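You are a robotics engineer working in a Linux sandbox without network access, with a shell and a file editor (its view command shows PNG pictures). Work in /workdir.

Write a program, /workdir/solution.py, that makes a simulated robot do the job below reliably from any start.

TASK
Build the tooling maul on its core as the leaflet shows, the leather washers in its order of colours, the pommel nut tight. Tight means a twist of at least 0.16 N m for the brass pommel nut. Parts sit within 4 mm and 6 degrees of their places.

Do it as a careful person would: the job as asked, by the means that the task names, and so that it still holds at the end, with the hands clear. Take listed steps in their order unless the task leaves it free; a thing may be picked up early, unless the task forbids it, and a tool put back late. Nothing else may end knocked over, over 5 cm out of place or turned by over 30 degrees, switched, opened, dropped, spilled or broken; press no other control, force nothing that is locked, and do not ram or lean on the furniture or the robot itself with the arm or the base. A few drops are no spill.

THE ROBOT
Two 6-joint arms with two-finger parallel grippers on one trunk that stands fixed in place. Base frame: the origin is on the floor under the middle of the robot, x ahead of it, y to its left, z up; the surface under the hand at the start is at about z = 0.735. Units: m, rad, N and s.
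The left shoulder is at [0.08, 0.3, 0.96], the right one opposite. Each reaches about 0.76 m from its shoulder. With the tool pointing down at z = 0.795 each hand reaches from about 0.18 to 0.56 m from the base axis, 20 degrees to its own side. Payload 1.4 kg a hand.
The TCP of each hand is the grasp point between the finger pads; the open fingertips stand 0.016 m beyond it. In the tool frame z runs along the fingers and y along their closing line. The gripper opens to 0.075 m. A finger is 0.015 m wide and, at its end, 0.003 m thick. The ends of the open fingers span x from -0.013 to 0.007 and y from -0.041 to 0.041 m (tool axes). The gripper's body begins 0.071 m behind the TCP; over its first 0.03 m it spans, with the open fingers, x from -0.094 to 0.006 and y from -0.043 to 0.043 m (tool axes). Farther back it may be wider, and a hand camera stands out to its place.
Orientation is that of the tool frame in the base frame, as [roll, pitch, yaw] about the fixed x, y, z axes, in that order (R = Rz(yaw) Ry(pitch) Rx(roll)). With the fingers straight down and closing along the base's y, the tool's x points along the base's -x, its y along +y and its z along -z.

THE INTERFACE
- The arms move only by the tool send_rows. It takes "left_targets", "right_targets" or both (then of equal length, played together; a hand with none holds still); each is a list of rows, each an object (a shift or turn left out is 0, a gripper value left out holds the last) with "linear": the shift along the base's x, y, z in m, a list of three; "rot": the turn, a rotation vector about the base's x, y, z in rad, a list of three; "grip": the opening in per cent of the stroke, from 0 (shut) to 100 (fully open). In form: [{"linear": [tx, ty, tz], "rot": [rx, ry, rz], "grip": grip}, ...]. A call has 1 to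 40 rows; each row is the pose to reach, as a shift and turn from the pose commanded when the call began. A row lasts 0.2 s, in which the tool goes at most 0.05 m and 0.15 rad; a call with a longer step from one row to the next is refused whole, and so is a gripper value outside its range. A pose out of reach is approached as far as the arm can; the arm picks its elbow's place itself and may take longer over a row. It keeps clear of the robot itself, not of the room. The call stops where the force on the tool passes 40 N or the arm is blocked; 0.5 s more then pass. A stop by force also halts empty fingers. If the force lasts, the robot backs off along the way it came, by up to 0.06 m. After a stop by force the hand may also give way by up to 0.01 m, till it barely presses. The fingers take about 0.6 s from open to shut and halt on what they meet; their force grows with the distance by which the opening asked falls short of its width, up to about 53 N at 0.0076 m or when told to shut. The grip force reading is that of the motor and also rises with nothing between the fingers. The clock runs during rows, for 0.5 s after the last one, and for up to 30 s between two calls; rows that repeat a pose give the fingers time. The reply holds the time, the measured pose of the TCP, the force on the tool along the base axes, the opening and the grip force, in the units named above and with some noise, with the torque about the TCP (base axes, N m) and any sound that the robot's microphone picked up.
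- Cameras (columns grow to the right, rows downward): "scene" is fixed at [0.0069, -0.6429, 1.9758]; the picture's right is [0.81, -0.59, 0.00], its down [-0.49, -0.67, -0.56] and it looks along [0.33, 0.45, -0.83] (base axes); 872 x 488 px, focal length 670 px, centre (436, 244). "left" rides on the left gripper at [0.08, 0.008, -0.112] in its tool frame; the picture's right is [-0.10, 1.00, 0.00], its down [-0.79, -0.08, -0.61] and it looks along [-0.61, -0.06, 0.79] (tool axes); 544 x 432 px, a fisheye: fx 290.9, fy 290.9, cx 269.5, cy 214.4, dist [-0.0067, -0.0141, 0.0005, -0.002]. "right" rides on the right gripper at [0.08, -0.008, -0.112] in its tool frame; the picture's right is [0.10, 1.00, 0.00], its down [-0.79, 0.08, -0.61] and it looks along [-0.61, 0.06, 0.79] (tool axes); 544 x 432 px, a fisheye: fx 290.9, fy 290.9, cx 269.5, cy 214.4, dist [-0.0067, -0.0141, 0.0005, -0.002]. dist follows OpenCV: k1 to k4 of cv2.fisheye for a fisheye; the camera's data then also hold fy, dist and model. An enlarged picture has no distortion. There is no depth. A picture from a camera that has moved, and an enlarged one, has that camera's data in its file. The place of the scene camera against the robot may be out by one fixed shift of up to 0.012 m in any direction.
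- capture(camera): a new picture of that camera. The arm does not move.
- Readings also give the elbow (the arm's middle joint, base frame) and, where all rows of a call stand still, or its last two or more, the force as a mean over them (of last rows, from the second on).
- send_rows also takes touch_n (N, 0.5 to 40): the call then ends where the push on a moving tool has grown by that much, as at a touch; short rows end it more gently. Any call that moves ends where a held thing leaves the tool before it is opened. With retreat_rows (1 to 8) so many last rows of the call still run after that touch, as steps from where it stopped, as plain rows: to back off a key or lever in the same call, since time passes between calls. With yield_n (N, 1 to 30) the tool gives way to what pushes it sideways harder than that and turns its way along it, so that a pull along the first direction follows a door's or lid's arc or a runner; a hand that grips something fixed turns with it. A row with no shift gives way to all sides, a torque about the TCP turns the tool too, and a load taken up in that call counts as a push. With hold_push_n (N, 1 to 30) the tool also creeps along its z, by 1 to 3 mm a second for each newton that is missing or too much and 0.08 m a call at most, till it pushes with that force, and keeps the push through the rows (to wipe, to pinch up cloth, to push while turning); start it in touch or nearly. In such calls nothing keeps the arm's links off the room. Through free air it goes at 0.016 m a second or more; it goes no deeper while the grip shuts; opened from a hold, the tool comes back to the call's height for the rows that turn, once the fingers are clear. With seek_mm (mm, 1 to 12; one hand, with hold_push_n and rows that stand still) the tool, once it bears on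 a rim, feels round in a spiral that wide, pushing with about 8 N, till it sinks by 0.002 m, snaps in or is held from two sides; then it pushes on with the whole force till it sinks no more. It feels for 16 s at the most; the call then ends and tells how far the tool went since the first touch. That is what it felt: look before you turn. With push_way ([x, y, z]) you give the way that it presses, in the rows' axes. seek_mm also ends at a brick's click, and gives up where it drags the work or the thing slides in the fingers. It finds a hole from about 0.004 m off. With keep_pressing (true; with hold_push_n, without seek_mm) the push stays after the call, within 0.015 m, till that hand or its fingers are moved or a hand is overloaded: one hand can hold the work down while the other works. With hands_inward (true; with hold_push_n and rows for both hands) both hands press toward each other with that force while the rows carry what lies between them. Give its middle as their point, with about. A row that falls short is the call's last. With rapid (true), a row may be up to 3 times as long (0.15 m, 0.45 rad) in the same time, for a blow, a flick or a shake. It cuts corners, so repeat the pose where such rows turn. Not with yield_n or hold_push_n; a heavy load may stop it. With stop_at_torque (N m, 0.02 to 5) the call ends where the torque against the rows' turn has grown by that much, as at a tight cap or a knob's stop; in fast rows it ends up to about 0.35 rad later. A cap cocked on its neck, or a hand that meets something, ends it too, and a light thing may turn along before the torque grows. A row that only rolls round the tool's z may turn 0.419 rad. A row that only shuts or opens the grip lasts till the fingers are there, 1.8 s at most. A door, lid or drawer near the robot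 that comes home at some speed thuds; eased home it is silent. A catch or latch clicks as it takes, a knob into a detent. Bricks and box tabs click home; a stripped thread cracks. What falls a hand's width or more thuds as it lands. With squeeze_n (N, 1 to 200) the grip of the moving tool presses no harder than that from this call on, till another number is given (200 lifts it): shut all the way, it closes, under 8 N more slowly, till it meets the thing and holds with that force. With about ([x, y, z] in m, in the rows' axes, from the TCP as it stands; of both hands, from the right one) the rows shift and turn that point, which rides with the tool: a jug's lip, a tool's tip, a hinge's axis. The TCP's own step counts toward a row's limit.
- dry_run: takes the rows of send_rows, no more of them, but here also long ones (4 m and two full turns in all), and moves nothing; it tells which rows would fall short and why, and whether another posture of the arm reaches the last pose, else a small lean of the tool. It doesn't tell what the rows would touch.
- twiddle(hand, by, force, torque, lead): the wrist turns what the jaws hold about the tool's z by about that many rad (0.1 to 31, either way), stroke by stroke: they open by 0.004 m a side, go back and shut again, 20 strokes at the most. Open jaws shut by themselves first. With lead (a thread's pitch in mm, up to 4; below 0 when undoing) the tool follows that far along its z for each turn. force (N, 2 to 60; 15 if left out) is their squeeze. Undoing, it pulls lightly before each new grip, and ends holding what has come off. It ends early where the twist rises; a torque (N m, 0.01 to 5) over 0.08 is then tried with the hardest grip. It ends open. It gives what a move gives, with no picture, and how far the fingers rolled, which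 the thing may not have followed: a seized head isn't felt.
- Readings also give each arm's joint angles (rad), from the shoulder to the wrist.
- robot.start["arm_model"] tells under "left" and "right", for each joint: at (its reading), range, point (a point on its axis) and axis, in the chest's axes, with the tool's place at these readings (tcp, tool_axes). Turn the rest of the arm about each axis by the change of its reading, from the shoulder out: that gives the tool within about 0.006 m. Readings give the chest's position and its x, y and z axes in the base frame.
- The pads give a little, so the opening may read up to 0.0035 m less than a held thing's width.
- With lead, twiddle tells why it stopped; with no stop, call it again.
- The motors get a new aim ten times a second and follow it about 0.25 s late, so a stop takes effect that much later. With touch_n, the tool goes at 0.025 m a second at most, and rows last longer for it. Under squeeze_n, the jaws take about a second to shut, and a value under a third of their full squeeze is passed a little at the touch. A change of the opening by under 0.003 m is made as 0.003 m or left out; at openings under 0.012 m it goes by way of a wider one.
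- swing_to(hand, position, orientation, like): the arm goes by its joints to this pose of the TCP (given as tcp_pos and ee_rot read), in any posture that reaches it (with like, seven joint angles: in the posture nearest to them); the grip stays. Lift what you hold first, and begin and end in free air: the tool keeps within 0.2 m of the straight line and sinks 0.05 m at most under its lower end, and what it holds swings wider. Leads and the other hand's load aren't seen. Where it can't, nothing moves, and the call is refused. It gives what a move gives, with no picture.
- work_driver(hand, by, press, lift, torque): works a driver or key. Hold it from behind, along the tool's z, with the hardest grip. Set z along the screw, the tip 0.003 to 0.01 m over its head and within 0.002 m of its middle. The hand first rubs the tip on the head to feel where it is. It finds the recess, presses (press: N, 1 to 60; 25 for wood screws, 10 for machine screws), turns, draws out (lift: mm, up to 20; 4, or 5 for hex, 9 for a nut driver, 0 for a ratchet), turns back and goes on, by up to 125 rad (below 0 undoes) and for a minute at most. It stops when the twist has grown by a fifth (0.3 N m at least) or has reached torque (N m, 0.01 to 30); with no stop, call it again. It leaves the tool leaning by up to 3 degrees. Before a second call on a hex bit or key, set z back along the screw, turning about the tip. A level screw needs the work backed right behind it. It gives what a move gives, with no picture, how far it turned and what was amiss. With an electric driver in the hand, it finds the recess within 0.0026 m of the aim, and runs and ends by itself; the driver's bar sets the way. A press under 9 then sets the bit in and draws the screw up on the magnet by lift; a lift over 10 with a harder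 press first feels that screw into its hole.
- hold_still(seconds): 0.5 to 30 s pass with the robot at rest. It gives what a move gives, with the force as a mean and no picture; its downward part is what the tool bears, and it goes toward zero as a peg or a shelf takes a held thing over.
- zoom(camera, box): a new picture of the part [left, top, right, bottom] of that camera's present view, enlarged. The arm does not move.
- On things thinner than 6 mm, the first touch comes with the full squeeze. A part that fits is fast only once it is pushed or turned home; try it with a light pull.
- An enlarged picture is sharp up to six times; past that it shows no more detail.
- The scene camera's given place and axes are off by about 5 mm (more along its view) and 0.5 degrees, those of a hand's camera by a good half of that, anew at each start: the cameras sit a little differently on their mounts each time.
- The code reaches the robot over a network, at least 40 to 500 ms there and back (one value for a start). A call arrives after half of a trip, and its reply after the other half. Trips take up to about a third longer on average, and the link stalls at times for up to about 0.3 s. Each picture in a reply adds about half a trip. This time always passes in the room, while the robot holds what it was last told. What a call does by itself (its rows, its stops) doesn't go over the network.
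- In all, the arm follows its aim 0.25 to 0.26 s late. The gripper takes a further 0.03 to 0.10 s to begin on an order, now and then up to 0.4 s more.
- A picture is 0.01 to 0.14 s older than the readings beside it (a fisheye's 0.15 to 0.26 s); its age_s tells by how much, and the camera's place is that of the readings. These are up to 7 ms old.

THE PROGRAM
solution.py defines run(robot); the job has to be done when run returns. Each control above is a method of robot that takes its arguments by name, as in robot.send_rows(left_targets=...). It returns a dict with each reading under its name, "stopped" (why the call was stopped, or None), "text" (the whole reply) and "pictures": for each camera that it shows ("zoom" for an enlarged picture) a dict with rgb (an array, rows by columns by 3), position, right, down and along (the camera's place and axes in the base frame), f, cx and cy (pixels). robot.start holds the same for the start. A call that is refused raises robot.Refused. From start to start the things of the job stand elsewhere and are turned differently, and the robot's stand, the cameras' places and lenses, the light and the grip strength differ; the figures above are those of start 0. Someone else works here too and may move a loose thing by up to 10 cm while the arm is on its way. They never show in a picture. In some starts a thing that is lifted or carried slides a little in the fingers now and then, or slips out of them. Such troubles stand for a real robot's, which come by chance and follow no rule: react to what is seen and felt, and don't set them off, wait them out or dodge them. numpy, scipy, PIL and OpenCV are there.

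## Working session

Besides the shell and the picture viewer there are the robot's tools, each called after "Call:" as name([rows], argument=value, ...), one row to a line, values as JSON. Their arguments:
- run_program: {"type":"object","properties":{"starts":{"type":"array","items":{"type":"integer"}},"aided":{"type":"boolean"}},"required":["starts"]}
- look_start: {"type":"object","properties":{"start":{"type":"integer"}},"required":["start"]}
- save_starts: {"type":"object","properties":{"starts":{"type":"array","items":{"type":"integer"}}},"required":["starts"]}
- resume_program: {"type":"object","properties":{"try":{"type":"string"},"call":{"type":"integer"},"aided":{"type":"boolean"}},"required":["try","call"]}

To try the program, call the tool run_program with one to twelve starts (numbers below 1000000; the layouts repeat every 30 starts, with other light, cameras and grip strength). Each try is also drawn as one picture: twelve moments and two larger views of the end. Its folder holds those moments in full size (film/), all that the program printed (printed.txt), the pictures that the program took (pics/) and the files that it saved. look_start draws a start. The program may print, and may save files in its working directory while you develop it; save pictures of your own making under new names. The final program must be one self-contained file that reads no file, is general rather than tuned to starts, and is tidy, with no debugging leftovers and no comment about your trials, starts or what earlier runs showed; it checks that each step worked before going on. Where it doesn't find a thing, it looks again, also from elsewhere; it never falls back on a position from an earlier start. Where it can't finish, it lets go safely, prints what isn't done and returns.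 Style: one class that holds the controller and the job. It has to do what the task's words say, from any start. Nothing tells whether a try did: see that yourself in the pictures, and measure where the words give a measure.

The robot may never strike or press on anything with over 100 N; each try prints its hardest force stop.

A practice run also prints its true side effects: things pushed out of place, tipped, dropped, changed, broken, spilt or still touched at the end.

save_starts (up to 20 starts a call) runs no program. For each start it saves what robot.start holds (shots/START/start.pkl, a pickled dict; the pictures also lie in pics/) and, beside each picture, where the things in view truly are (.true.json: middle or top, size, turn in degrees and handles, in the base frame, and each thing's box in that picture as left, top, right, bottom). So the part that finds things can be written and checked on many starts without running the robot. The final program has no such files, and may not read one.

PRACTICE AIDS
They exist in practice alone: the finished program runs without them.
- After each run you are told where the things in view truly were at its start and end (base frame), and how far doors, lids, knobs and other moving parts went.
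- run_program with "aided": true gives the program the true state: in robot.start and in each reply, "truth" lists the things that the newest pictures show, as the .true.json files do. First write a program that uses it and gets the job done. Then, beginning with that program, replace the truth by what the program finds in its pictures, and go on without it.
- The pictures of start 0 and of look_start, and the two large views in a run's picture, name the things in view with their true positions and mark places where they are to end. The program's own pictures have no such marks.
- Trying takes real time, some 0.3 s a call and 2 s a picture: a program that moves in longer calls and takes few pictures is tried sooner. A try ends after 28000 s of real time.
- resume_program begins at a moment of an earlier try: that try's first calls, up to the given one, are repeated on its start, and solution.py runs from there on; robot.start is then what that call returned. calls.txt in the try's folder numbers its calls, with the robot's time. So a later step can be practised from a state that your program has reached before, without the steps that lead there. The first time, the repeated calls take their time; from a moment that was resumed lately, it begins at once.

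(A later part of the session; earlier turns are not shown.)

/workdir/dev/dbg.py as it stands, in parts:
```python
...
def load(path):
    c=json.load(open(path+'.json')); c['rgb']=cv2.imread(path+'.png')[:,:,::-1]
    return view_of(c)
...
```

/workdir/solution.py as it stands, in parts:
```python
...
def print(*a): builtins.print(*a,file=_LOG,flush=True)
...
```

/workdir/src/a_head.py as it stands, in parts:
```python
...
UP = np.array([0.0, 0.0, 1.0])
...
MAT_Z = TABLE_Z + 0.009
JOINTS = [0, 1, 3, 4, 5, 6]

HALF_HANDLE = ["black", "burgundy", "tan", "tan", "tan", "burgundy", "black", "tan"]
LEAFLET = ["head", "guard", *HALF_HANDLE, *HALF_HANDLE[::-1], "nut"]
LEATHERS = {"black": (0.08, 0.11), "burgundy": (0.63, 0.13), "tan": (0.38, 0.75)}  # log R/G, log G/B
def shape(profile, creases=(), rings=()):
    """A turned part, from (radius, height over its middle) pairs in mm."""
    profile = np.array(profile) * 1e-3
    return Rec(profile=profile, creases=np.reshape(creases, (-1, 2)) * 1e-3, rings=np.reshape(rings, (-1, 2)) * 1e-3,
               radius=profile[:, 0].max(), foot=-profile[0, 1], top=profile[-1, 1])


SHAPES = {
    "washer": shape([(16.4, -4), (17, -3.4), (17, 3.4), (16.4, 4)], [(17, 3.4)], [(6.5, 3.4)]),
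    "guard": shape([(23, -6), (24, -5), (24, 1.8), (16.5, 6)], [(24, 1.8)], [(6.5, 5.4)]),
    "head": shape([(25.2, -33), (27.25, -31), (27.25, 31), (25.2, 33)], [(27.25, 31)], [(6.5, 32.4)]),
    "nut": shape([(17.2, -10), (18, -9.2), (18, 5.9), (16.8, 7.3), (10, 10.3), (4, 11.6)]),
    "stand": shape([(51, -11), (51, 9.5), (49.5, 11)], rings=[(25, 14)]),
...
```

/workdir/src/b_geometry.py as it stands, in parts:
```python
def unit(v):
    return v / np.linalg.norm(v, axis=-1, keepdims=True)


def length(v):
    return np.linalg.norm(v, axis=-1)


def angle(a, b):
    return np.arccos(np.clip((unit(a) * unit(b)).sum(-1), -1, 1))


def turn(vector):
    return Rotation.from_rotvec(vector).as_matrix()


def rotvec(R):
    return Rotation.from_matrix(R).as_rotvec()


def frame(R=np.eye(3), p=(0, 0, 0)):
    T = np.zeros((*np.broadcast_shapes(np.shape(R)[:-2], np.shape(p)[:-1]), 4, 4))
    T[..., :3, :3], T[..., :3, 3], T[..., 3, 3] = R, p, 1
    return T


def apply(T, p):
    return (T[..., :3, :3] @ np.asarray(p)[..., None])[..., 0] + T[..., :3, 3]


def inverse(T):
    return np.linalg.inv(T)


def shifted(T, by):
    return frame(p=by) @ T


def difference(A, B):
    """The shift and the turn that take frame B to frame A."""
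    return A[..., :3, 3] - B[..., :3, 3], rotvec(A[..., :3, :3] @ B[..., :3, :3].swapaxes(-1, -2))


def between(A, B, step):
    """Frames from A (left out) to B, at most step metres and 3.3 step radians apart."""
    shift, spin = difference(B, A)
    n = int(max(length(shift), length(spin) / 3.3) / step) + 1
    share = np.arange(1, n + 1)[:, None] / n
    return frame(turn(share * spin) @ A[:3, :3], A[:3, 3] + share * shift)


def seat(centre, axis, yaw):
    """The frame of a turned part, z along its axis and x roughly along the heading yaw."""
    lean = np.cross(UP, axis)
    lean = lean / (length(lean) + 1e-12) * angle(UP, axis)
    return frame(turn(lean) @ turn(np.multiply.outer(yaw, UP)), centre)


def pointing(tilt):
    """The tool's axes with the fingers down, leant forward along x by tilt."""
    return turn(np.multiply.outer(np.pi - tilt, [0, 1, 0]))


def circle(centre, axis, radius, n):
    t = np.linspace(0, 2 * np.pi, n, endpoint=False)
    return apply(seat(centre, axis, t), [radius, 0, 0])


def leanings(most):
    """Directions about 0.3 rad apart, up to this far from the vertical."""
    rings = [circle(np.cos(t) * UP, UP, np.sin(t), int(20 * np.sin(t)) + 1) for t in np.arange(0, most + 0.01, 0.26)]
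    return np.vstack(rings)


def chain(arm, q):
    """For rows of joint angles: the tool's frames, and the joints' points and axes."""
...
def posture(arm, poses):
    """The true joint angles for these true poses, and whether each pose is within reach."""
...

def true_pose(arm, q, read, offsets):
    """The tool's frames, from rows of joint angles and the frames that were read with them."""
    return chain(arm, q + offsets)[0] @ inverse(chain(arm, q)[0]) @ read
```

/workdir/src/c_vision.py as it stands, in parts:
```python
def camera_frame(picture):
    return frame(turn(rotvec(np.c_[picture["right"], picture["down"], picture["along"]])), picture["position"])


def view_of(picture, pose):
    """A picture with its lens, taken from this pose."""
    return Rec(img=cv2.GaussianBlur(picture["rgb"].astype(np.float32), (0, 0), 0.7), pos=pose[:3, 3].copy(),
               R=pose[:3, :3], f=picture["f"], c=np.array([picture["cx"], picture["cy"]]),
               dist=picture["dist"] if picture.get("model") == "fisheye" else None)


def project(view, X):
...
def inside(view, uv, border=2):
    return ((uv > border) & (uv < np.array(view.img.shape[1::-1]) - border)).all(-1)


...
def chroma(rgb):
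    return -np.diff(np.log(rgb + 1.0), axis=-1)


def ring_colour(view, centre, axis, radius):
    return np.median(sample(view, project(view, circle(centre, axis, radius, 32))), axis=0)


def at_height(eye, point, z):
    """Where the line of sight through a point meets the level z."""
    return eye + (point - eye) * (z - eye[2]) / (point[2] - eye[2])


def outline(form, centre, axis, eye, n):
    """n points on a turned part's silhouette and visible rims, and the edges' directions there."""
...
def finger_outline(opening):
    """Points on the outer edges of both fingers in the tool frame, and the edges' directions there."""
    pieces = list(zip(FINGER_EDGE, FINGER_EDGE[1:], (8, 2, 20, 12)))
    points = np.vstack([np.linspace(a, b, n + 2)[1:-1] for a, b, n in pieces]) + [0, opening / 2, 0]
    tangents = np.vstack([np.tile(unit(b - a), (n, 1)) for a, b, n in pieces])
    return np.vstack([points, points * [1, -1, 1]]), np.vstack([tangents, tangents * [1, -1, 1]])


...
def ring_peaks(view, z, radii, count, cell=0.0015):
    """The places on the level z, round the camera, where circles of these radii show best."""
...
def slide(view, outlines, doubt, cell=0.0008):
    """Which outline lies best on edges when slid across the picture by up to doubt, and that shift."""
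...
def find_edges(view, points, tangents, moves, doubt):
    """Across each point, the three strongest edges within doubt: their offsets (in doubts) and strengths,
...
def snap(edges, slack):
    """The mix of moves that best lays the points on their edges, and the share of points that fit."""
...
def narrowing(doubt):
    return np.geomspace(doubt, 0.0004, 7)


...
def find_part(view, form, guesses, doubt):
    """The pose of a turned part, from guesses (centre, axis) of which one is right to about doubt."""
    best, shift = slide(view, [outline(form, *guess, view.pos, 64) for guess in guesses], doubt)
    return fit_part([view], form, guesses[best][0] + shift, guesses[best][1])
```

```bash
cd /workdir; cat >> src/a_head.py <<'E'
# Balls that fill a finger (x, distance from the pad, z, radius) and the rest of a hand (x, y, z, radius).
FINGER_BALLS = np.array([(1, 1, 11, 5), (-2, 2, 2, 7), (-5, 4, -12, 10), (-10, 8, -30, 15), (-16, 10, -52, 20)]) * 1e-3
HAND_BALLS = np.array([*((x, y, -89, 20) for x in (-76, -44, -12) for y in (-25, 0, 25)),
                       (-44, 0, -130, 42), (-44, 0, -170, 42), (35, 0, -125, 18), (83, 0, -116, 20)]) * 1e-3

# What to look for in a wide picture: the shapes, the height and radii of their rims, and how many at most.
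CLUES = [(("washer", "guard", "nut"), 0.007, (0.0065, 0.017), 14), (("guard",), 0.007, (0.024,), 2),
         (("nut",), 0.012, (0.018,), 2), (("head",), 0.066, (0.0065, 0.026), 2), (("stand",), 0.022, (0.025, 0.05), 1)]

# Poses of the left hand for looking over the mat (x, y, z, yaw, tilt); the right hand mirrors them.
LOOKOUTS = [(0.33, 0.3, 0.93, 0.0, 0.2), (0.33, 0.25, 0.93, -1.0, 0.2), (0.33, 0.3, 0.87, -0.4, 0.55),
            (0.5, 0.3, 0.9, -0.5, 0.25), (0.38, 0.14, 0.98, -0.6, 0.3), (0.45, 0.36, 0.88, 0.4, 0.3)]

E
cat > src/d_job.py <<'E'

class Trouble(Exception):
    """A step did not work."""


class MaulBuilder:
    """The controller of both arms and the job."""

    def __init__(self, robot):
        self.robot = robot
        self.arms = [self.make_arm("left", 1), self.make_arm("right", -1)]
        self.note(robot.start)
        for arm in self.arms:
            arm.command = arm.read
            arm.mount = inverse(arm.read) @ camera_frame(robot.start["pictures"][arm.name])
        self.sightings = []
        self.wide_views = []
        self.parts = []
        self.stand = None
        self.mat = None
        self.mat_z = MAT_Z

    # ---- arms

    def make_arm(self, name, side):
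        start = self.robot.start
        model, chest = start["arm_model"][name], np.array(start["chest position"])
        at, limits, points, axes = (np.array(model[key])[JOINTS] for key in ("at", "range", "point", "axis"))
        return Rec(name=name, side=side, at=at, limits=limits, points=points + chest, axes=unit(axes),
                   tool=frame(turn(rotvec(np.transpose(model["tool_axes"]))), model["tcp"] + chest),
                   offsets=np.zeros(6), camera_shift=np.zeros(3), lens=view_of(start["pictures"][name], frame()))

    def note(self, reply):
        """Takes over the readings of a reply."""
        for arm in self.arms:
            if f"{arm.name}_tcp_pos" in reply:
                axes = Rotation.from_euler("xyz", reply[f"{arm.name}_ee_rot"]).as_matrix()
                arm.read = frame(axes, reply[f"{arm.name}_tcp_pos"])
                arm.q = np.array(reply[f"{arm.name}_joint angles"])[JOINTS]
                arm.opening = reply[f"{arm.name}_grip_width"]
                arm.force = np.array(reply[f"{arm.name}_contact_force"])
        return reply

    def pose(self, arm):
        """Where the tool truly is."""
        return correction(arm, arm.q, arm.offsets) @ arm.read

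    def send(self, paths, opening=None, step=0.035, rest=1, **options):
        """Takes each (arm, poses) through its true poses, all at once. Tells why it was stopped, if it was."""
        rows = {}
        for arm, poses in paths:
            q = posture(arm, np.array(poses))[0] - arm.offsets if len(poses) else []
            commands = [arm.command, *(chain(arm, q)[0] if len(q) else [])]
            rows[arm.name] = [commands[0]] * (len(commands) == 1) + [T for A, B in zip(commands, commands[1:]) for T in between(A, B, step)]
        count = max(map(len, rows.values())) + rest
        for first in range(0, count, 40):
            call = {}
            for arm, _ in paths:
                batch = [rows[arm.name][min(i, len(rows[arm.name]) - 1)] for i in range(first, min(first + 40, count))]
                grip = {} if opening is None else {"grip": float(min(opening / STROKE, 1) * 100)}
                call[f"{arm.name}_targets"] = [{"linear": shift.tolist(), "rot": spin.tolist(), **grip}
                                               for shift, spin in zip(*difference(np.array(batch), arm.command))]
                arm.command = batch[-1]
            stopped = self.note(self.robot.send_rows(**call, **options))["stopped"]
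            if stopped:
                for arm, _ in paths:
                    arm.command = arm.read
                return stopped
        return None

    def grip(self, arm, opening, **options):
        return self.send([(arm, [])], opening, rest=0, **options)

    # ---- pictures

    def placed(self, arm, picture):
        """The view of a hand's picture from where the camera truly is."""
        tool = correction(arm, arm.q, arm.offsets) @ camera_frame(picture) @ inverse(arm.mount)
        view = view_of(picture, tool @ shifted(arm.mount, arm.camera_shift))
        view.tool = tool
        return view

    def zoom(self, arm, point, radius):
        """An enlarged view of the ball round a point, or None if the hand's camera does not face it."""
        seen = apply(inverse(self.pose(arm) @ shifted(arm.mount, arm.camera_shift)), point)
        middle, half = project(arm.lens, seen), arm.lens.f * radius / length(seen)
        if not inside(arm.lens, middle, 0.5 * half):
            return None
        size = arm.lens.img.shape[1::-1]
        box = np.clip([middle - half, middle + half], 0, size).astype(int).ravel().tolist()
        return self.placed(arm, self.note(self.robot.zoom(camera=arm.name, box=box))["pictures"]["zoom"])

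    def find_cameras(self):
        """Measures where each hand's camera sits, from its view of the fingers at two openings."""
        shots = {arm.name: [] for arm in self.arms}
        for opening in (0.015, 0.06):
            self.send([(arm, []) for arm in self.arms], opening, rest=4)
            for arm in self.arms:
                view = self.zoom(arm, self.pose(arm)[:3, 3], 0.05)
                view.pos, view.R = arm.mount[:3, 3], arm.mount[:3, :3]
                shots[arm.name].append((view, *finger_outline(arm.opening)))
        for arm in self.arms:
            view, *edge = shots[arm.name][0]
            shift = slide(view, [edge], 0.012)[1]
            for reach in narrowing(0.005):
                edges = [find_edges(view, points + shift, tangents, np.eye(3), reach)
                         for view, points, tangents in shots[arm.name]]
                step, score = snap(edges, [0.01] * 3)
                shift = shift + step
            arm.camera_shift = -shift
            self.log("camera", arm.name, -shift * 1e3, score)

    def identify(self, arm, spot, kinds, most_lean=0.53, doubt=0.012):
        """The part of one of these kinds that lies at about this spot, or None."""
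        view = self.zoom(arm, spot, max(SHAPES[kind].reach for kind in kinds) + doubt)
        if view is None:
            return None
        fits = []
        for kind in kinds:
            form = SHAPES[kind]
            centre = at_height(view.pos, spot, self.mat_z + form.foot)
            fit = find_part(view, form, [(centre, axis) for axis in leanings(most_lean * (kind != "stand"))], doubt)
            fit.kind, fit.name = kind, kind
            if kind == "washer":
                colour = chroma(ring_colour(view, fit.centre + form.top * fit.axis, fit.axis, 0.012))
                fit.name = min(LEATHERS, key=lambda name: length(colour - LEATHERS[name]))
            fits.append(fit)
        self.debug_identify(arm, view, spot, fits)
        best = max(fits, key=lambda fit: fit.score + 0.15 * (fit.kind == "guard"))
        return best if best.score > 0.5 else None

    # ---- survey

    def scan(self, arm):
        """Finds the parts in one wide picture, and looks at each closely."""
        picture = self.note(self.robot.capture(camera=arm.name))["pictures"][arm.name]
        view, found = self.placed(arm, picture), []
        self.wide_views.append((arm, arm.q, picture))
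        undo = inverse(correction(arm, arm.q, arm.offsets))
        for kinds, height, radii, count in CLUES:
            for spot in ring_peaks(view, self.mat_z + height, radii, count):
                spot[2] = self.mat_z + SHAPES[kinds[0]].foot if height > 0.02 else spot[2]
                if any(length(spot - part.centre) < 0.025 for part in found):
                    continue
                part = self.identify(arm, spot, kinds)
                if part:
                    found.append(part)
                    self.sightings.append(Rec(kind=part.kind, name=part.name, score=part.score, arm=arm, q=arm.q,
                                              read=undo @ seat(part.centre, part.axis, 0.0)))

    def sighted(self, offsets):
        """The centres and axes of all sightings, given both arms' joint offsets."""
        frames = np.array([s.read for s in self.sightings])
        for arm, own in zip(self.arms, offsets):
            mine = [i for i, s in enumerate(self.sightings) if s.arm is arm]
            if mine:
                frames[mine] = correction(arm, np.array([self.sightings[i].q for i in mine]), own) @ frames[mine]
        return frames[:, :3, 3], frames[:, :3, 2]

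    def calibrate(self):
        """Finds the joint offsets with which the sighted parts lie flat on the mat, each in one place."""
        feet = np.array([SHAPES[s.kind].foot for s in self.sightings])
        kinds = np.array([s.kind for s in self.sightings])
        x = np.r_[self.arms[0].offsets, self.arms[1].offsets, self.mat_z - MAT_Z]
        doubt = np.r_[[0.01, 0.04, 0.04, 0.04, 0.02, 0.08] * 2, 0.002]

        def misfit(x, same):
            centres, axes = self.sighted(x[:12].reshape(2, 6))
            apart = centres - same @ centres / same.sum(1, keepdims=True)
            return np.r_[apart[:, :2].ravel() / 0.002, (centres[:, 2] - feet - MAT_Z - x[12]) / 0.002,
                         axes[:, :2].ravel() / 0.02, x / doubt / 2]

        for near, loss in ((1e-6, "soft_l1"), (0.025, "cauchy"), (0.02, "cauchy")):
            centres = self.sighted(x[:12].reshape(2, 6))[0]
            same = (length(centres[:, None] - centres) < near) & (kinds[:, None] == kinds)
            x = least_squares(misfit, x, loss=loss, x_scale=doubt, args=(same,), max_nfev=15).x
        self.arms[0].offsets, self.arms[1].offsets, self.mat_z = x[:6], x[6:12], MAT_Z + x[12]

    def list_parts(self):
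        """Merges the sightings into the stand and the loose parts."""
        centres, axes = self.sighted([arm.offsets for arm in self.arms])
        groups = []
        for i in np.argsort([-s.score for s in self.sightings]):
            if abs(centres[i, 2] - SHAPES[self.sightings[i].kind].foot - self.mat_z + 0.002) < 0.008:
                near = [group for group in groups if length(centres[group[0]] - centres[i]) < 0.02]
                near[0].append(i) if near else groups.append([i])
        self.parts = []
        for group in groups:
            best = self.sightings[group[0]]
            alike = [i for i in group if self.sightings[i].kind == best.kind]
            part = Rec(kind=best.kind, name=best.name, form=SHAPES[best.kind], score=best.score, n=len(alike),
                       centre=np.median(centres[alike], axis=0), axis=unit(np.median(axes[alike], axis=0)))
            if part.kind == "stand":
                self.stand = part
            else:
                self.parts.append(part)

    def lookout(self, arm, x, y, z, yaw, tilt):
        return seat([x, arm.side * y, z], UP, arm.side * yaw) @ frame(pointing(tilt))

    def survey(self):
        for place in LOOKOUTS:
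            self.send([(arm, [self.lookout(arm, *place)]) for arm in self.arms], rest=2)
            for arm in self.arms:
                self.scan(arm)
            self.calibrate()
            self.list_parts()
            self.debug_survey()

E
python3 - <<'E'
import re
p='/workdir/src/a_head.py'; s=open(p).read()
s=s.replace("JOINTS = [0, 1, 3, 4, 5, 6]\n","JOINTS = [0, 1, 3, 4, 5, 6]\nSTROKE = 0.075\n")
s=s.replace("radius=profile[:, 0].max(), foot=-profile[0, 1], top=profile[-1, 1])","radius=profile[:, 0].max(), foot=-profile[0, 1], top=profile[-1, 1], reach=np.hypot(*profile.T).max())")
open(p,'w').write(s)
p='/workdir/src/b_geometry.py'; s=open(p).read()
i=s.index('def true_pose')
s=s[:i]+'''def correction(arm, q, offsets):
    """What takes a frame as it is read at these joint angles to where it truly is."""
    rows = np.atleast_2d(q)
    return (chain(arm, rows + offsets)[0] @ inverse(chain(arm, rows)[0])).reshape(*np.shape(q)[:-1], 4, 4)

'''
open(p,'w').write(s)
E
cat > dev/tail_common.py <<'E'

# ======== DEV ========
import pickle, time, traceback, builtins
np.set_printoptions(precision=4,suppress=True,linewidth=220)
_LOG=open('log.txt','w')
def LOG(*a):
    builtins.print(*[round(float(x),4) if isinstance(x,(float,np.floating)) else x for x in a],file=_LOG,flush=True)
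def draw(v,items,size=272):
    im=np.clip(v.img,0,255).astype(np.uint8)[:,:,::-1].copy(); k=size/max(im.shape[:2])
    im=cv2.resize(im,None,fx=k,fy=k,interpolation=cv2.INTER_AREA)
    for P,col in items:
        for u in project(v,np.reshape(P,(-1,3))): cv2.circle(im,tuple(int(a) for a in np.clip(u*k-.5,-1e4,1e4)*16),10,col,-1,cv2.LINE_AA,4)
    return im
def label(im,*lines):
    for i,t in enumerate(lines):
        cv2.putText(im,t,(2,12+13*i),0,.42,(0,0,0),3); cv2.putText(im,t,(2,12+13*i),0,.42,(255,255,255),1)
    return im
def grid(ims,cols,path):
    if not ims: return
    H=max(i.shape[0] for i in ims);W=max(i.shape[1] for i in ims)
    ims=[np.pad(i,((0,H-i.shape[0]),(0,W-i.shape[1]),(0,0))) for i in ims]
    ims+=[ims[0]*0]*(-len(ims)%cols)
    cv2.imwrite(path,np.vstack([np.hstack(ims[i:i+cols]) for i in range(0,len(ims),cols)]))
E
cat > dev/t_survey.py <<'E'
class Dev(MaulBuilder):
    ims=[]; ids=[]
    def log(s,*a): LOG(*a)
    def debug_identify(s,arm,view,spot,fits):
        b=max(fits,key=lambda f:f.score+0.15*(f.kind=='guard'))
        s.ims.append(label(draw(view,[(outline(SHAPES[b.kind],b.centre,b.axis,view.pos,40)[0],(0,255,0) if b.score>.5 else (0,0,255))],160),f'{len(s.ims)} {b.name}',' '.join(f'{f.score:.2f}'[1:] for f in fits)))
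        LOG('id',len(s.ims)-1,arm.name,spot.round(3),*[f'{f.name} {f.score:.2f} z{(f.centre[2]-SHAPES[f.kind].foot-s.mat_z)*1e3:.0f} t{np.degrees(angle(f.axis,UP)):.0f}' for f in fits])
    def debug_survey(s):
        LOG('calib',*[np.degrees(a.offsets).round(1) for a in s.arms],s.mat_z,len(s.parts),s.stand and s.stand.centre,'cpu',time.process_time())
def run(robot):
    b=Dev(robot); b.ims=[]
    try:
        b.find_cameras(); b.survey()
        for p in b.parts: LOG(p.name,p.centre,round(np.degrees(angle(p.axis,UP)),1),p.score,p.n)
    except Exception: LOG(traceback.format_exc()); print('EXC')
    grid(b.ims,12,'ids.jpg')
    b.robot=None; b.ims=None
    pickle.dump(dict(b.__dict__),open('state.pkl','wb'))
E
cat > build.sh <<'E'
#!/bin/bash
cd /workdir; cat src/a_head.py src/b_geometry.py src/c_vision.py src/d_job.py > solution.py
if [ -n "$1" ]; then cat dev/tail_common.py dev/$1.py >> solution.py; fi
python3 -m py_compile solution.py
E
chmod +x build.sh; ./build.sh t_survey
```

```text
(no output)
```

Call:
run_program(starts=[0])

```text
start 0: the program ran to its end; ended at 66 s after 226 calls; force stops 0; side effects: none; picture: runs/010_start0/film.png
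truly, at the start (base frame, m): cream maul head middle [0.519, 0.17, 0.777], turned -71.0 degrees; brass guard middle [0.375, -0.313, 0.75], turned -64.0 degrees; black leather washer middle [0.547, 0.086, 0.748], turned 32.0 degrees; burgundy leather washer middle [0.481, -0.13, 0.748], turned 169.0 degrees; tan leather washer middle [0.553, 0.243, 0.748], turned -18.0 degrees; tan leather washer middle [0.314, -0.053, 0.744], turned -110.0 degrees; tan leather washer middle [0.626, 0.203, 0.748], turned 105.0 degrees; burgundy leather washer middle [0.532, -0.375, 0.748], turned 100.0 degrees; black leather washer middle [0.387, 0.121, 0.748], turned -137.0 degrees; tan leather washer middle [0.464, 0.304, 0.748], turned 76.0 degrees; tan leather washer middle [0.35, 0.23, 0.748], turned 76.0 degrees; black leather washer middle [0.626, -0.23, 0.748], turned -97.0 degrees; burgundy leather washer middle [0.374, -0.23, 0.748], turned 110.0 degrees; tan leather washer middle [0.611, 0.302, 0.748], turned -100.0 degrees; tan leather washer middle [0.583, -0.018, 0.748], turned -171.0 degrees; tan leather washer middle [0.32, 0.109, 0.746], turned 159.0 degrees
truly, at the end (base frame, m): cream maul head middle [0.519, 0.17, 0.777], turned -71.0 degrees; brass guard middle [0.375, -0.313, 0.75], turned -64.0 degrees; black leather washer middle [0.547, 0.086, 0.748], turned 32.0 degrees; burgundy leather washer middle [0.481, -0.13, 0.748], turned 169.0 degrees; tan leather washer middle [0.553, 0.243, 0.748], turned -18.0 degrees; tan leather washer middle [0.626, 0.203, 0.748], turned 105.0 degrees; burgundy leather washer middle [0.532, -0.375, 0.748], turned 100.0 degrees; black leather washer middle [0.387, 0.121, 0.748], turned -137.0 degrees; tan leather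 washer middle [0.464, 0.304, 0.748], turned 76.0 degrees; tan leather washer middle [0.35, 0.23, 0.748], turned 76.0 degrees; black leather washer middle [0.626, -0.23, 0.748], turned -97.0 degrees; burgundy leather washer middle [0.374, -0.23, 0.748], turned 110.0 degrees; tan leather washer middle [0.611, 0.302, 0.748], turned -100.0 degrees; tan leather washer middle [0.583, -0.018, 0.748], turned -171.0 degrees; tan leather washer middle [0.32, 0.109, 0.746], turned 159.0 degrees; burgundy leather washer middle [0.334, 0.044, 0.748], turned 140.0 degrees
```

```bash
cd /workdir/runs/010_start0; grep -v '^id' log.txt; head -40 log.txt | grep '^id'; du -sh .
```

```text
camera left [-2.3346  1.2871  0.6815] 0.6836
camera right [-0.2979  1.9839  0.4676] 0.5353
calib [-0.6 -1.2  0.2  0.7 -0.3  0.3] [-1.9  0.7 -0.9  3.5  0.1  3.2] 0.7434 17 None cpu 3.5603
calib [-0.1 -4.4  3.3  1.  -0.3  0.7] [-2.1 -4.1  3.6  4.   0.3  4.3] 0.7438 18 [ 0.4766 -0.0571  0.7602] cpu 6.4732
calib [-0.2 -3.   3.8 -0.9 -0.4  0.5] [-2.6 -2.7  4.2  2.   0.2  3.8] 0.7357 19 [ 0.4811 -0.0576  0.7519] cpu 9.3738
calib [-0.3 -1.4  2.4 -1.  -0.2  0.8] [-2.2 -0.5  2.2  1.9  0.4  4.2] 0.7354 20 [ 0.4901 -0.055   0.7505] cpu 12.3686
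calib [ 0.1 -0.4 -0.   0.4 -0.2  0.9] [-1.9  0.2  0.   3.4  0.4  4.3] 0.7415 20 [ 0.4949 -0.0531  0.7578] cpu 15.4218
calib [ 0.2 -0.4  0.1  0.3 -0.1  1.1] [-1.8 -0.1  0.4  3.2  0.5  4.7] 0.7412 20 [ 0.4948 -0.0496  0.7573] cpu 18.2552
tan [0.4655 0.3007 0.7453] 0.1 0.8189 5
tan [ 0.311  -0.0553  0.7424] 20.5 0.7912 6
tan [0.3185 0.1037 0.7436] 27.8 0.7861 5
tan [0.3496 0.2259 0.7451] 0.1 0.7832 3
guard [ 0.3607 -0.3187  0.75  ] 0.2 0.7727 3
burgundy [0.334  0.0388 0.7454] 0.2 0.7703 5
burgundy [ 0.5188 -0.3897  0.7442] 0.2 0.7432 5
burgundy [ 0.4758 -0.1391  0.7455] 0.1 0.7421 7
burgundy [ 0.3637 -0.2343  0.7455] 0.2 0.7399 3
black [ 0.574  -0.1064  0.7454] 0.1 0.7359 6
tan [0.5557 0.2377 0.7453] 0.1 0.734 6
black [0.3869 0.116  0.7457] 0.1 0.7253 5
tan [0.6146 0.2976 0.7447] 0.1 0.7247 5
black [0.5489 0.0792 0.7457] 0.1 0.7242 3
tan [ 0.5841 -0.0268  0.7451] 0.1 0.7126 6
head [0.5165 0.168  0.7785] 0.1 0.7105 2
tan [0.6295 0.1964 0.7451] 0.1 0.6965 6
black [ 0.6191 -0.246   0.7447] 0.1 0.5983 5
guard [0.9122 0.4134 0.7469] 26.7 0.5479 1
nut [0.6765 0.3006 0.7492] 35.5 0.5199 1
id 0 left [0.462 0.302 0.751] tan 0.71 z-5 t0 guard 0.16 z-5 t34 nut 0.17 z-9 t23
id 1 left [0.348 0.231 0.751] tan 0.76 z-5 t0 guard 0.16 z-7 t25 nut 0.37 z-18 t30
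id 2 left [0.549 0.24  0.751] tan 0.70 z-6 t0 guard 0.19 z-5 t14 nut 0.24 z-6 t26
id 3 left [0.38  0.125 0.751] black 0.65 z-5 t0 guard 0.19 z-3 t14 nut 0.21 z-5 t27
id 4 left [0.534 0.089 0.751] black 0.64 z-7 t0 guard 0.16 z-4 t12 nut 0.25 z-9 t26
id 5 left [0.609 0.297 0.751] tan 0.68 z-6 t0 guard 0.15 z-0 t29 nut 0.26 z-8 t24
id 6 left [ 0.572 -0.018  0.751] tan 0.65 z-8 t0 guard 0.22 z4 t4 nut 0.23 z-3 t28
id 7 left [0.621 0.198 0.751] tan 0.65 z-7 t0 guard 0.24 z2 t12 nut 0.28 z2 t7
id 8 left [0.314 0.114 0.751] tan 0.78 z-7 t27 guard 0.18 z-6 t32 nut 0.21 z-6 t26
id 9 left [0.329 0.048 0.751] burgundy 0.73 z-6 t1 guard 0.16 z-3 t13 nut 0.23 z-4 t26
id 10 left [ 0.305 -0.042  0.751] tan 0.71 z-10 t20 guard 0.20 z-8 t14 nut 0.24 z1 t16
id 11 left [0.564 0.545 0.751] tan 0.18 z-3 t33 guard 0.15 z-3 t28 nut 0.17 z4 t32
id 12 left [0.561 0.6   0.751] tan 0.23 z-2 t32 guard 0.12 z5 t31 nut 0.15 z6 t17
id 13 left [0.6   0.537 0.751] black 0.38 z10 t36 guard 0.38 z10 t36 nut 0.15 z-3 t15
id 14 left [0.53  0.092 0.756] nut 0.23 z-1 t29
id 15 left [0.449 0.009 0.777] head 0.13 z-2 t15
id 16 left [0.477 0.132 0.777] head 0.22 z6 t30
id 17 left [ 0.471 -0.016  0.755] stand 0.29 z7 t2
id 18 right [ 0.394 -0.312  0.751] tan 0.24 z7 t10 guard 0.70 z4 t4 nut 0.29 z-4 t23
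id 19 right [ 0.383 -0.228  0.751] burgundy 0.72 z1 t3 guard 0.19 z1 t32 nut 0.33 z-15 t29
id 20 right [ 0.488 -0.114  0.751] burgundy 0.73 z6 t3 guard 0.17 z-7 t15 nut 0.28 z-11 t14
id 21 right [ 0.592 -0.066  0.751] black 0.67 z11 t3 guard 0.16 z-5 t14 nut 0.30 z-8 t16
id 22 right [0.593 0.017 0.751] tan 0.42 z6 t3 guard 0.33 z-6 t30 nut 0.22 z-2 t28
id 23 right [ 0.335 -0.16   0.751] tan 0.57 z7 t3 guard 0.19 z-7 t28 nut 0.47 z5 t28
id 24 right [ 0.566 -0.363  0.751] burgundy 0.61 z11 t3 guard 0.19 z-0 t13 nut 0.34 z-17 t12
id 25 right [ 0.305 -0.06   0.751] tan 0.75 z-9 t24 guard 0.21 z-6 t14 nut 0.27 z-5 t27
id 26 right [0.32  0.042 0.751] burgundy 0.77 z-5 t3 guard 0.20 z-11 t11 nut 0.19 z-2 t29
id 27 right [ 0.662 -0.202  0.751] black 0.53 z15 t3 guard 0.38 z17 t30 nut 0.38 z-10 t15
id 28 right [0.329 0.003 0.751] black 0.12 z1 t24 guard 0.14 z1 t29 nut 0.25 z-3 t31
id 29 right [0.512 0.006 0.751] black 0.20 z-3 t21 guard 0.17 z4 t10 nut 0.27 z1 t37
id 30 right [0.527 0.032 0.751] black 0.24 z-4 t30 guard 0.18 z-3 t29 nut 0.20 z2 t37
id 31 right [ 0.337 -0.084  0.751] black 0.16 z1 t26 guard 0.11 z-2 t28 nut 0.24 z-5 t28
id 32 right [ 0.512 -0.112  0.777] head 0.26 z3 t30
id 33 right [ 0.359 -0.31   0.777] head 0.25 z-5 t29
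id 34 right [ 0.502 -0.022  0.755] stand 0.20 z2 t1
id 35 left [0.466 0.301 0.75 ] tan 0.76 z1 t0 guard 0.13 z-7 t27 nut 0.16 z-4 t26
id 36 left [0.556 0.238 0.75 ] tan 0.72 z1 t0 guard 0.17 z-4 t12 nut 0.20 z-5 t24
104M	.
```

View /workdir/runs/010_start0/ids.jpg

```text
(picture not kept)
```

```bash
cd /workdir; python3 - <<'E'
p='/workdir/src/d_job.py'; s=open(p).read()
s=s.replace("read=undo @ seat(part.centre, part.axis, 0.0)))","read=undo @ seat(part.centre, part.axis, 0.0), eye=apply(undo, view.pos)))")
open(p,'w').write(s)
E
cat > dev/lib.py <<'E'
import sys,time,pickle,json,glob,os
for f in('a_head','b_geometry','c_vision','d_job'): exec(open(f'/workdir/src/{f}.py').read())
exec(open('/workdir/dev/tail_common.py').read().replace("open('log.txt','w')","sys.stdout"))
def truth(s):
    T={}
    for f in glob.glob(f'/workdir/shots/{s%30}/pics/*.true.json'):
        for t in json.load(open(f))['things']: T[tuple(t['centre'])]=t
    return list(T.values())
def state(run):
    b=MaulBuilder.__new__(MaulBuilder); b.__dict__.update(pickle.load(open(run+'/state.pkl','rb'))); return b
E
./build.sh t_survey; rm -rf runs/010_start0/pics; df -h . | tail -1
```

```text
/dev/vda        252G  1.9G   80G   3% /
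```

Call:
run_program(starts=[0,6,10])

```text
start 0: the program ran to its end; ended at 66 s after 225 calls; force stops 0; side effects: none; picture: runs/011_start0/film.png
truly, at the start (base frame, m): cream maul head middle [0.519, 0.17, 0.777], turned -71.0 degrees; brass guard middle [0.375, -0.313, 0.75], turned -64.0 degrees; black leather washer middle [0.547, 0.086, 0.748], turned 32.0 degrees; burgundy leather washer middle [0.481, -0.13, 0.748], turned 169.0 degrees; tan leather washer middle [0.553, 0.243, 0.748], turned -18.0 degrees; tan leather washer middle [0.314, -0.053, 0.744], turned -110.0 degrees; tan leather washer middle [0.626, 0.203, 0.748], turned 105.0 degrees; burgundy leather washer middle [0.532, -0.375, 0.748], turned 100.0 degrees; black leather washer middle [0.387, 0.121, 0.748], turned -137.0 degrees; tan leather washer middle [0.464, 0.304, 0.748], turned 76.0 degrees; tan leather washer middle [0.35, 0.23, 0.748], turned 76.0 degrees; black leather washer middle [0.626, -0.23, 0.748], turned -97.0 degrees; burgundy leather washer middle [0.374, -0.23, 0.748], turned 110.0 degrees; tan leather washer middle [0.611, 0.302, 0.748], turned -100.0 degrees; tan leather washer middle [0.583, -0.018, 0.748], turned -171.0 degrees; tan leather washer middle [0.32, 0.109, 0.746], turned 159.0 degrees
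truly, at the end (base frame, m): cream maul head middle [0.519, 0.17, 0.777], turned -71.0 degrees; brass guard middle [0.375, -0.313, 0.75], turned -64.0 degrees; black leather washer middle [0.547, 0.086, 0.748], turned 32.0 degrees; burgundy leather washer middle [0.481, -0.13, 0.748], turned 169.0 degrees; tan leather washer middle [0.553, 0.243, 0.748], turned -18.0 degrees; tan leather washer middle [0.626, 0.203, 0.748], turned 105.0 degrees; burgundy leather washer middle [0.532, -0.375, 0.748], turned 100.0 degrees; black leather washer middle [0.387, 0.121, 0.748], turned -137.0 degrees; tan leather washer middle [0.464, 0.304, 0.748], turned 76.0 degrees; tan leather washer middle [0.35, 0.23, 0.748], turned 76.0 degrees; black leather washer middle [0.626, -0.23, 0.748], turned -97.0 degrees; burgundy leather washer middle [0.374, -0.23, 0.748], turned 110.0 degrees; tan leather washer middle [0.611, 0.302, 0.748], turned -100.0 degrees; tan leather washer middle [0.583, -0.018, 0.748], turned -171.0 degrees; tan leather washer middle [0.32, 0.109, 0.746], turned 159.0 degrees; burgundy leather washer middle [0.334, 0.044, 0.748], turned 140.0 degrees

start 6: the program ran to its end; ended at 75 s after 225 calls; force stops 0; side effects: none; picture: runs/011_start6/film.png
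truly, at the start (base frame, m): cream maul head middle [0.476, 0.082, 0.777], turned -59.0 degrees; brass guard middle [0.624, -0.181, 0.75], turned 149.0 degrees; black leather washer middle [0.351, -0.134, 0.748], turned -22.0 degrees; burgundy leather washer middle [0.573, -0.381, 0.748], turned 137.0 degrees; tan leather washer middle [0.489, 0.32, 0.748], turned 23.0 degrees; tan leather washer middle [0.548, -0.242, 0.748], turned 158.0 degrees; tan leather washer middle [0.478, -0.123, 0.748], turned -13.0 degrees; burgundy leather washer middle [0.34, -0.289, 0.748], turned -103.0 degrees; black leather washer middle [0.582, -0.086, 0.748], turned 132.0 degrees; tan leather washer middle [0.578, -0.028, 0.748], turned 66.0 degrees; tan leather washer middle [0.48, 0.225, 0.748], turned 163.0 degrees; black leather washer middle [0.363, -0.228, 0.748], turned -142.0 degrees; burgundy leather washer middle [0.637, -0.303, 0.748], turned 179.0 degrees; tan leather washer middle [0.647, 0.232, 0.748], turned 178.0 degrees; tan leather washer middle [0.518, -0.319, 0.748], turned 60.0 degrees; tan leather washer middle [0.353, 0.168, 0.748], turned -48.0 degrees
truly, at the end (base frame, m): cream maul head middle [0.476, 0.082, 0.777], turned -59.0 degrees; brass guard middle [0.624, -0.181, 0.75], turned 149.0 degrees; black leather washer middle [0.351, -0.134, 0.748], turned -22.0 degrees; burgundy leather washer middle [0.573, -0.381, 0.748], turned 137.0 degrees; tan leather washer middle [0.489, 0.32, 0.748], turned 23.0 degrees; tan leather washer middle [0.548, -0.242, 0.748], turned 158.0 degrees; tan leather washer middle [0.478, -0.123, 0.748], turned -13.0 degrees; burgundy leather washer middle [0.34, -0.289, 0.748], turned -103.0 degrees; black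 leather washer middle [0.582, -0.086, 0.748], turned 132.0 degrees; tan leather washer middle [0.578, -0.028, 0.748], turned 66.0 degrees; tan leather washer middle [0.48, 0.225, 0.748], turned 163.0 degrees; black leather washer middle [0.363, -0.228, 0.748], turned -142.0 degrees; burgundy leather washer middle [0.637, -0.303, 0.748], turned 179.0 degrees; tan leather washer middle [0.647, 0.232, 0.748], turned 178.0 degrees; tan leather washer middle [0.518, -0.319, 0.748], turned 60.0 degrees; tan leather washer middle [0.353, 0.168, 0.748], turned -48.0 degrees

start 10: the program ran to its end; ended at 71 s after 233 calls; force stops 0; side effects: none; picture: runs/011_start10/film.png
truly, at the start (base frame, m): cream maul head middle [0.579, 0.283, 0.777], turned 81.0 degrees; brass guard middle [0.337, -0.107, 0.75], turned 14.0 degrees; black leather washer middle [0.631, 0.154, 0.748], turned -124.0 degrees; burgundy leather washer middle [0.532, -0.407, 0.748], turned 76.0 degrees; tan leather washer middle [0.429, 0.314, 0.748], turned -120.0 degrees; tan leather washer middle [0.626, -0.244, 0.748], turned -43.0 degrees; tan leather washer middle [0.494, 0.318, 0.748], turned -3.0 degrees; burgundy leather washer middle [0.648, -0.118, 0.748], turned 8.0 degrees; black leather washer middle [0.463, 0.151, 0.748], turned -116.0 degrees; tan leather washer middle [0.473, 0.051, 0.748], turned -139.0 degrees; tan leather washer middle [0.411, -0.1, 0.748], turned 142.0 degrees; black leather washer middle [0.575, -0.31, 0.748], turned -138.0 degrees; burgundy leather washer middle [0.391, -0.239, 0.748], turned 134.0 degrees; tan leather washer middle [0.622, 0.216, 0.748], turned 112.0 degrees; tan leather washer middle [0.623, -0.02, 0.748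], turned -152.0 degrees; tan leather washer middle [0.356, 0.105, 0.748], turned 29.0 degrees
truly, at the end (base frame, m): cream maul head middle [0.579, 0.283, 0.777], turned 81.0 degrees; brass guard middle [0.337, -0.107, 0.75], turned 14.0 degrees; black leather washer middle [0.631, 0.154, 0.748], turned -124.0 degrees; burgundy leather washer middle [0.532, -0.407, 0.748], turned 76.0 degrees; tan leather washer middle [0.429, 0.314, 0.748], turned -120.0 degrees; tan leather washer middle [0.626, -0.244, 0.748], turned -43.0 degrees; tan leather washer middle [0.494, 0.318, 0.748], turned -3.0 degrees; burgundy leather washer middle [0.648, -0.118, 0.748], turned 8.0 degrees; black leather washer middle [0.463, 0.151, 0.748], turned -116.0 degrees; tan leather washer middle [0.473, 0.051, 0.748], turned -139.0 degrees; tan leather washer middle [0.411, -0.1, 0.748], turned 142.0 degrees; black leather washer middle [0.575, -0.31, 0.748], turned -138.0 degrees; burgundy leather washer middle [0.391, -0.239, 0.748], turned 134.0 degrees; tan leather washer middle [0.622, 0.216, 0.748], turned 112.0 degrees; tan leather washer middle [0.623, -0.02, 0.748], turned -152.0 degrees; tan leather washer middle [0.356, 0.105, 0.748], turned 29.0 degrees
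```

```bash
cd /workdir; cat > dev/cal2.py <<'E'
exec(open('/workdir/dev/lib.py').read())
np.set_printoptions(precision=1,suppress=True,linewidth=250,formatter={'float':'{:5.1f}'.format})
for run in sys.argv[1:]:
    b=state(run); T=truth(int(run.split('start')[1])); P=np.array([t['centre'] for t in T])
    C,A=b.sighted([a.offsets for a in b.arms])
    print(run,'mat',round(b.mat_z,4))
    for arm in b.arms:
        S=[];Y=[]
        for s,c,a in zip(b.sightings,C,A):
            j=length(P-c).argmin()
            if s.arm is arm and length(P[j]-c)<.03 and s.kind=='washer' and T[j]['tilt']<1 and s.score>.6: S.append(s);Y.append(P[j])
        Y=np.array(Y); q=np.array([s.q for s in S]); c=np.array([s.read[:3,3] for s in S]); ax=np.array([s.read[:3,2] for s in S]); eye=np.array([s.eye for s in S])
        Tt,Pj,Aj=chain(arm,q)
        com=[(Pj[:,1]+Pj[:,2])/2,(Pj[:,2]+Pj[:,3])/2,Pj[:,4],(Pj[:,5]+Tt[:,:3,3])/2]; ms=[1.4,1.,.7,.7]; first=[1,2,3,5]
        tq=np.array([sum(m*(np.cross(cc-Pj[:,j],[0,0,-9.81])*Aj[:,j]).sum(1) for cc,m,f in zip(com,ms,first) if f>=j) for j in range(6)]).T
        for name,pr in(('base',[1e-9]*12),('rot',[.006]*3+[1e-9]*9),('sag',[.006]*3+[1e-9]*3+[1e-9,.004,.004,.01,.01,.01]),('all',[.006]*3+[.002]*3+[1e-9,.004,.004,.01,.01,.01])):
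            pr=np.r_[[.06]*6,.02,pr]
            def f(x,show=False):
                x=x*pr
                E=correction(arm,q,x[:6]+x[13:]*tq); Rt=Tt[:,:3,:3]; Rm=Rt@turn(x[7:10])@Rt.swapaxes(1,2)
                p=apply(E,eye+Rt@x[10:13]+(Rm@((c-eye)*(1+x[6]))[...,None])[...,0]); a=(E[:,:3,:3]@Rm@ax[...,None])[...,0]
                if show: return p-Y,a[:,:2]
                return np.r_[(p-Y).ravel()/.001,a[:,:2].ravel()/.004,x/pr]
            x=least_squares(f,np.zeros(19),loss='soft_l1').x; e,a=f(x,True); x=x*pr
            print(' ',arm.name[0],name.ljust(5),len(S),'res',e.std(0)*1e3,np.degrees(a.std(0))*10,'dq',np.degrees(x[:6]),'scale%',round(x[6]*100,2),'rot',np.degrees(x[7:10]),x[10:13]*1e3,'sag',x[14:]*1e3)
        print('   own',np.degrees(arm.offsets))
E
python3 dev/cal2.py runs/011_start{0,6,10}
```

```text
runs/011_start0 mat 0.74
  l base  35 res [  0.8   1.5   0.9] [  0.9   1.6] dq [ -0.2  -0.3   0.3  -0.1  -0.0   1.3] scale% -1.49 rot [ -0.0  -0.0   0.0] [  0.0   0.0  -0.0] sag [  0.0  -0.0   0.0   0.0   0.0]
  l rot   35 res [  0.8   1.2   1.0] [  1.0   1.7] dq [ -0.3  -0.4   0.4  -0.3  -0.1   1.5] scale% -1.54 rot [  0.1   0.2   0.2] [  0.0  -0.0   0.0] sag [  0.0   0.0   0.0   0.0   0.0]
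  l sag   35 res [  0.6   1.1   0.6] [  1.0   1.6] dq [ -0.3  -0.7  -1.0  -0.6   0.1   1.3] scale% -1.47 rot [  0.2   0.3   0.2] [  0.0   0.0  -0.0] sag [  0.5   5.0   7.4 -17.6   0.2]
  l all   35 res [  0.7   0.7   0.6] [  0.8   1.6] dq [ -0.2  -0.0  -1.5  -0.3   0.1   1.2] scale% -1.37 rot [  0.2   0.1   0.0] [  2.4  -0.6  -1.1] sag [  0.0   5.0   4.9 -23.4   0.1]
   own [  0.4  -0.4   0.4  -0.1  -0.0   1.2]
  r base  18 res [  2.3   3.6   2.6] [  1.4   2.3] dq [ -0.5   1.9  -2.3   4.0   0.5   4.3] scale% -0.39 rot [ -0.0   0.0   0.0] [ -0.0  -0.0  -0.0] sag [ -0.0   0.0   0.0   0.0   0.0]
  r rot   18 res [  2.1   3.3   2.1] [  0.9   2.8] dq [ -0.4   1.3  -1.9   3.3   0.8   4.3] scale% -0.34 rot [ -0.4   0.9   0.2] [  0.0  -0.0  -0.0] sag [ -0.0  -0.0  -0.0   0.0   0.0]
  r sag   18 res [  1.1   3.2   0.9] [  2.9   2.1] dq [ -0.5   2.6  -6.2   3.1   0.5   4.2] scale% -0.62 rot [ -0.2   0.6  -0.0] [ -0.0   0.0  -0.0] sag [ -2.3  13.1   9.0  -8.1   0.2]
  r all   18 res [  1.1   3.2   0.9] [  3.0   2.1] dq [ -0.6   2.6  -6.0   3.3   0.5   4.1] scale% -0.64 rot [ -0.2   0.6  -0.0] [  0.3   0.3   1.1] sag [ -2.3  12.1  10.9  -7.7   0.2]
   own [ -1.8  -0.1   0.6   3.1   0.5   4.7]
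runs/011_start6 mat 0.7371
  l base  24 res [  1.2   0.8   1.1] [  1.4   2.7] dq [  0.1  -0.5   0.3  -0.1   1.0   5.4] scale% -1.53 rot [  0.0   0.0   0.0] [ -0.0   0.0  -0.0] sag [ -0.0   0.0   0.0   0.0   0.0]
  l rot   24 res [  1.1   0.6   1.2] [  1.3   2.3] dq [  0.0  -0.7   0.5  -0.4   0.9   5.4] scale% -1.57 rot [  0.0   0.4  -0.1] [ -0.0   0.0   0.0] sag [  0.0   0.0  -0.0   0.0   0.0]
  l sag   24 res [  0.6   0.7   0.7] [  1.4   2.2] dq [  0.1  -1.2  -1.1  -0.6   1.1   5.3] scale% -1.49 rot [  0.2   0.4  -0.1] [  0.0  -0.0  -0.0] sag [  0.8   5.9   5.7  -5.4  -0.0]
  l all   24 res [  0.6   0.7   0.7] [  1.4   2.2] dq [  0.1  -1.2  -1.2  -0.7   1.1   5.4] scale% -1.48 rot [  0.2   0.4  -0.0] [ -0.3   0.3  -0.6] sag [  0.8   6.6   4.6  -5.6  -0.0]
   own [ -0.5  -0.1   0.5  -0.7   1.1   5.7]
  r base  39 res [  1.3   0.9   1.5] [  1.3   1.8] dq [ -0.4  -0.5   0.3  -0.6   0.2   6.8] scale% -2.06 rot [ -0.0  -0.0  -0.0] [ -0.0   0.0   0.0] sag [ -0.0  -0.0   0.0   0.0   0.0]
  r rot   39 res [  1.2   0.9   1.6] [  1.3   1.8] dq [ -0.4  -0.6   0.4  -0.6   0.2   6.7] scale% -2.06 rot [  0.0   0.1   0.2] [  0.0   0.0   0.0] sag [  0.0  -0.0   0.0   0.0   0.0]
  r sag   39 res [  0.7   0.9   1.0] [  1.6   1.8] dq [ -0.3  -1.2  -0.8  -0.9   0.3   6.5] scale% -1.93 rot [ -0.1   0.1   0.4] [  0.0  -0.0   0.0] sag [  1.1   4.9   8.8   0.9   0.1]
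  r all   39 res [  0.8   0.8   0.7] [  1.6   1.8] dq [ -0.2  -0.7  -1.5  -1.2   0.3   6.9] scale% -1.85 rot [ -0.1   0.0   0.1] [  0.3  -1.0  -3.0] sag [  0.7   8.0   2.5  -1.3   0.1]
   own [ -0.7   0.3  -0.1  -1.0   0.3   7.1]
runs/011_start10 mat 0.738
  l base  31 res [  1.9   2.7   3.2] [  1.3   2.2] dq [ -0.4  -2.6   3.1  -4.0  -1.4   0.9] scale% -2.4 rot [ -0.0  -0.0  -0.0] [  0.0   0.0   0.0] sag [  0.0  -0.0   0.0   0.0   0.0]
  l rot   31 res [  1.8   2.7   3.2] [  1.5   1.8] dq [ -0.4  -2.8   3.2  -4.2  -1.5   0.9] scale% -2.41 rot [ -0.0   0.2   0.1] [ -0.0   0.0   0.0] sag [  0.0   0.0   0.0   0.0   0.0]
  l sag   31 res [  0.8   3.0   1.5] [  2.9   1.8] dq [ -0.3  -4.5  -0.1  -4.4  -0.8   0.7] scale% -2.02 rot [  0.6   0.0  -0.3] [  0.0   0.0  -0.0] sag [  3.2  12.6  11.6   0.9  -0.3]
  l all   31 res [  0.8   2.9   1.1] [  3.0   1.7] dq [ -0.2  -3.8  -0.6  -4.9  -0.8   1.1] scale% -1.94 rot [  0.5   0.1  -0.0] [  0.2   0.8  -4.8] sag [  2.7  15.9  -1.0  -0.3  -0.2]
   own [ -0.2  -0.4   0.5  -3.8  -1.2   1.4]
  r base  6 res [  0.9   3.0   2.8] [  1.2   2.2] dq [ -0.7   2.1  -2.3   3.6  -0.8   3.4] scale% -0.49 rot [ -0.0  -0.0   0.0] [ -0.0  -0.0  -0.0] sag [ -0.0  -0.0  -0.0   0.0   0.0]
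  r rot   6 res [  0.9   2.6   2.6] [  1.5   2.0] dq [ -0.7   1.8  -2.1   3.3  -0.6   3.3] scale% -0.42 rot [ -0.2   0.4   0.1] [ -0.0  -0.0  -0.0] sag [ -0.0  -0.0  -0.0   0.0   0.0]
  r sag   6 res [  0.3   2.9   1.4] [  2.8   2.2] dq [ -1.0   2.4  -2.2   3.4  -1.0   3.2] scale% -0.12 rot [  0.0   0.4   0.1] [  0.0  -0.0   0.0] sag [ -2.3  -0.4   7.9  -4.6   0.0]
  r all   6 res [  0.4   2.7   1.4] [  3.0   2.3] dq [ -0.9   2.5  -2.3   3.5  -1.0   3.3] scale% -0.08 rot [  0.0   0.4   0.0] [  1.0  -0.4   0.1] sag [ -2.3  -0.6   7.9  -4.6   0.0]
   own [  2.8  -0.5   1.5   2.4  -0.8   3.7]
```

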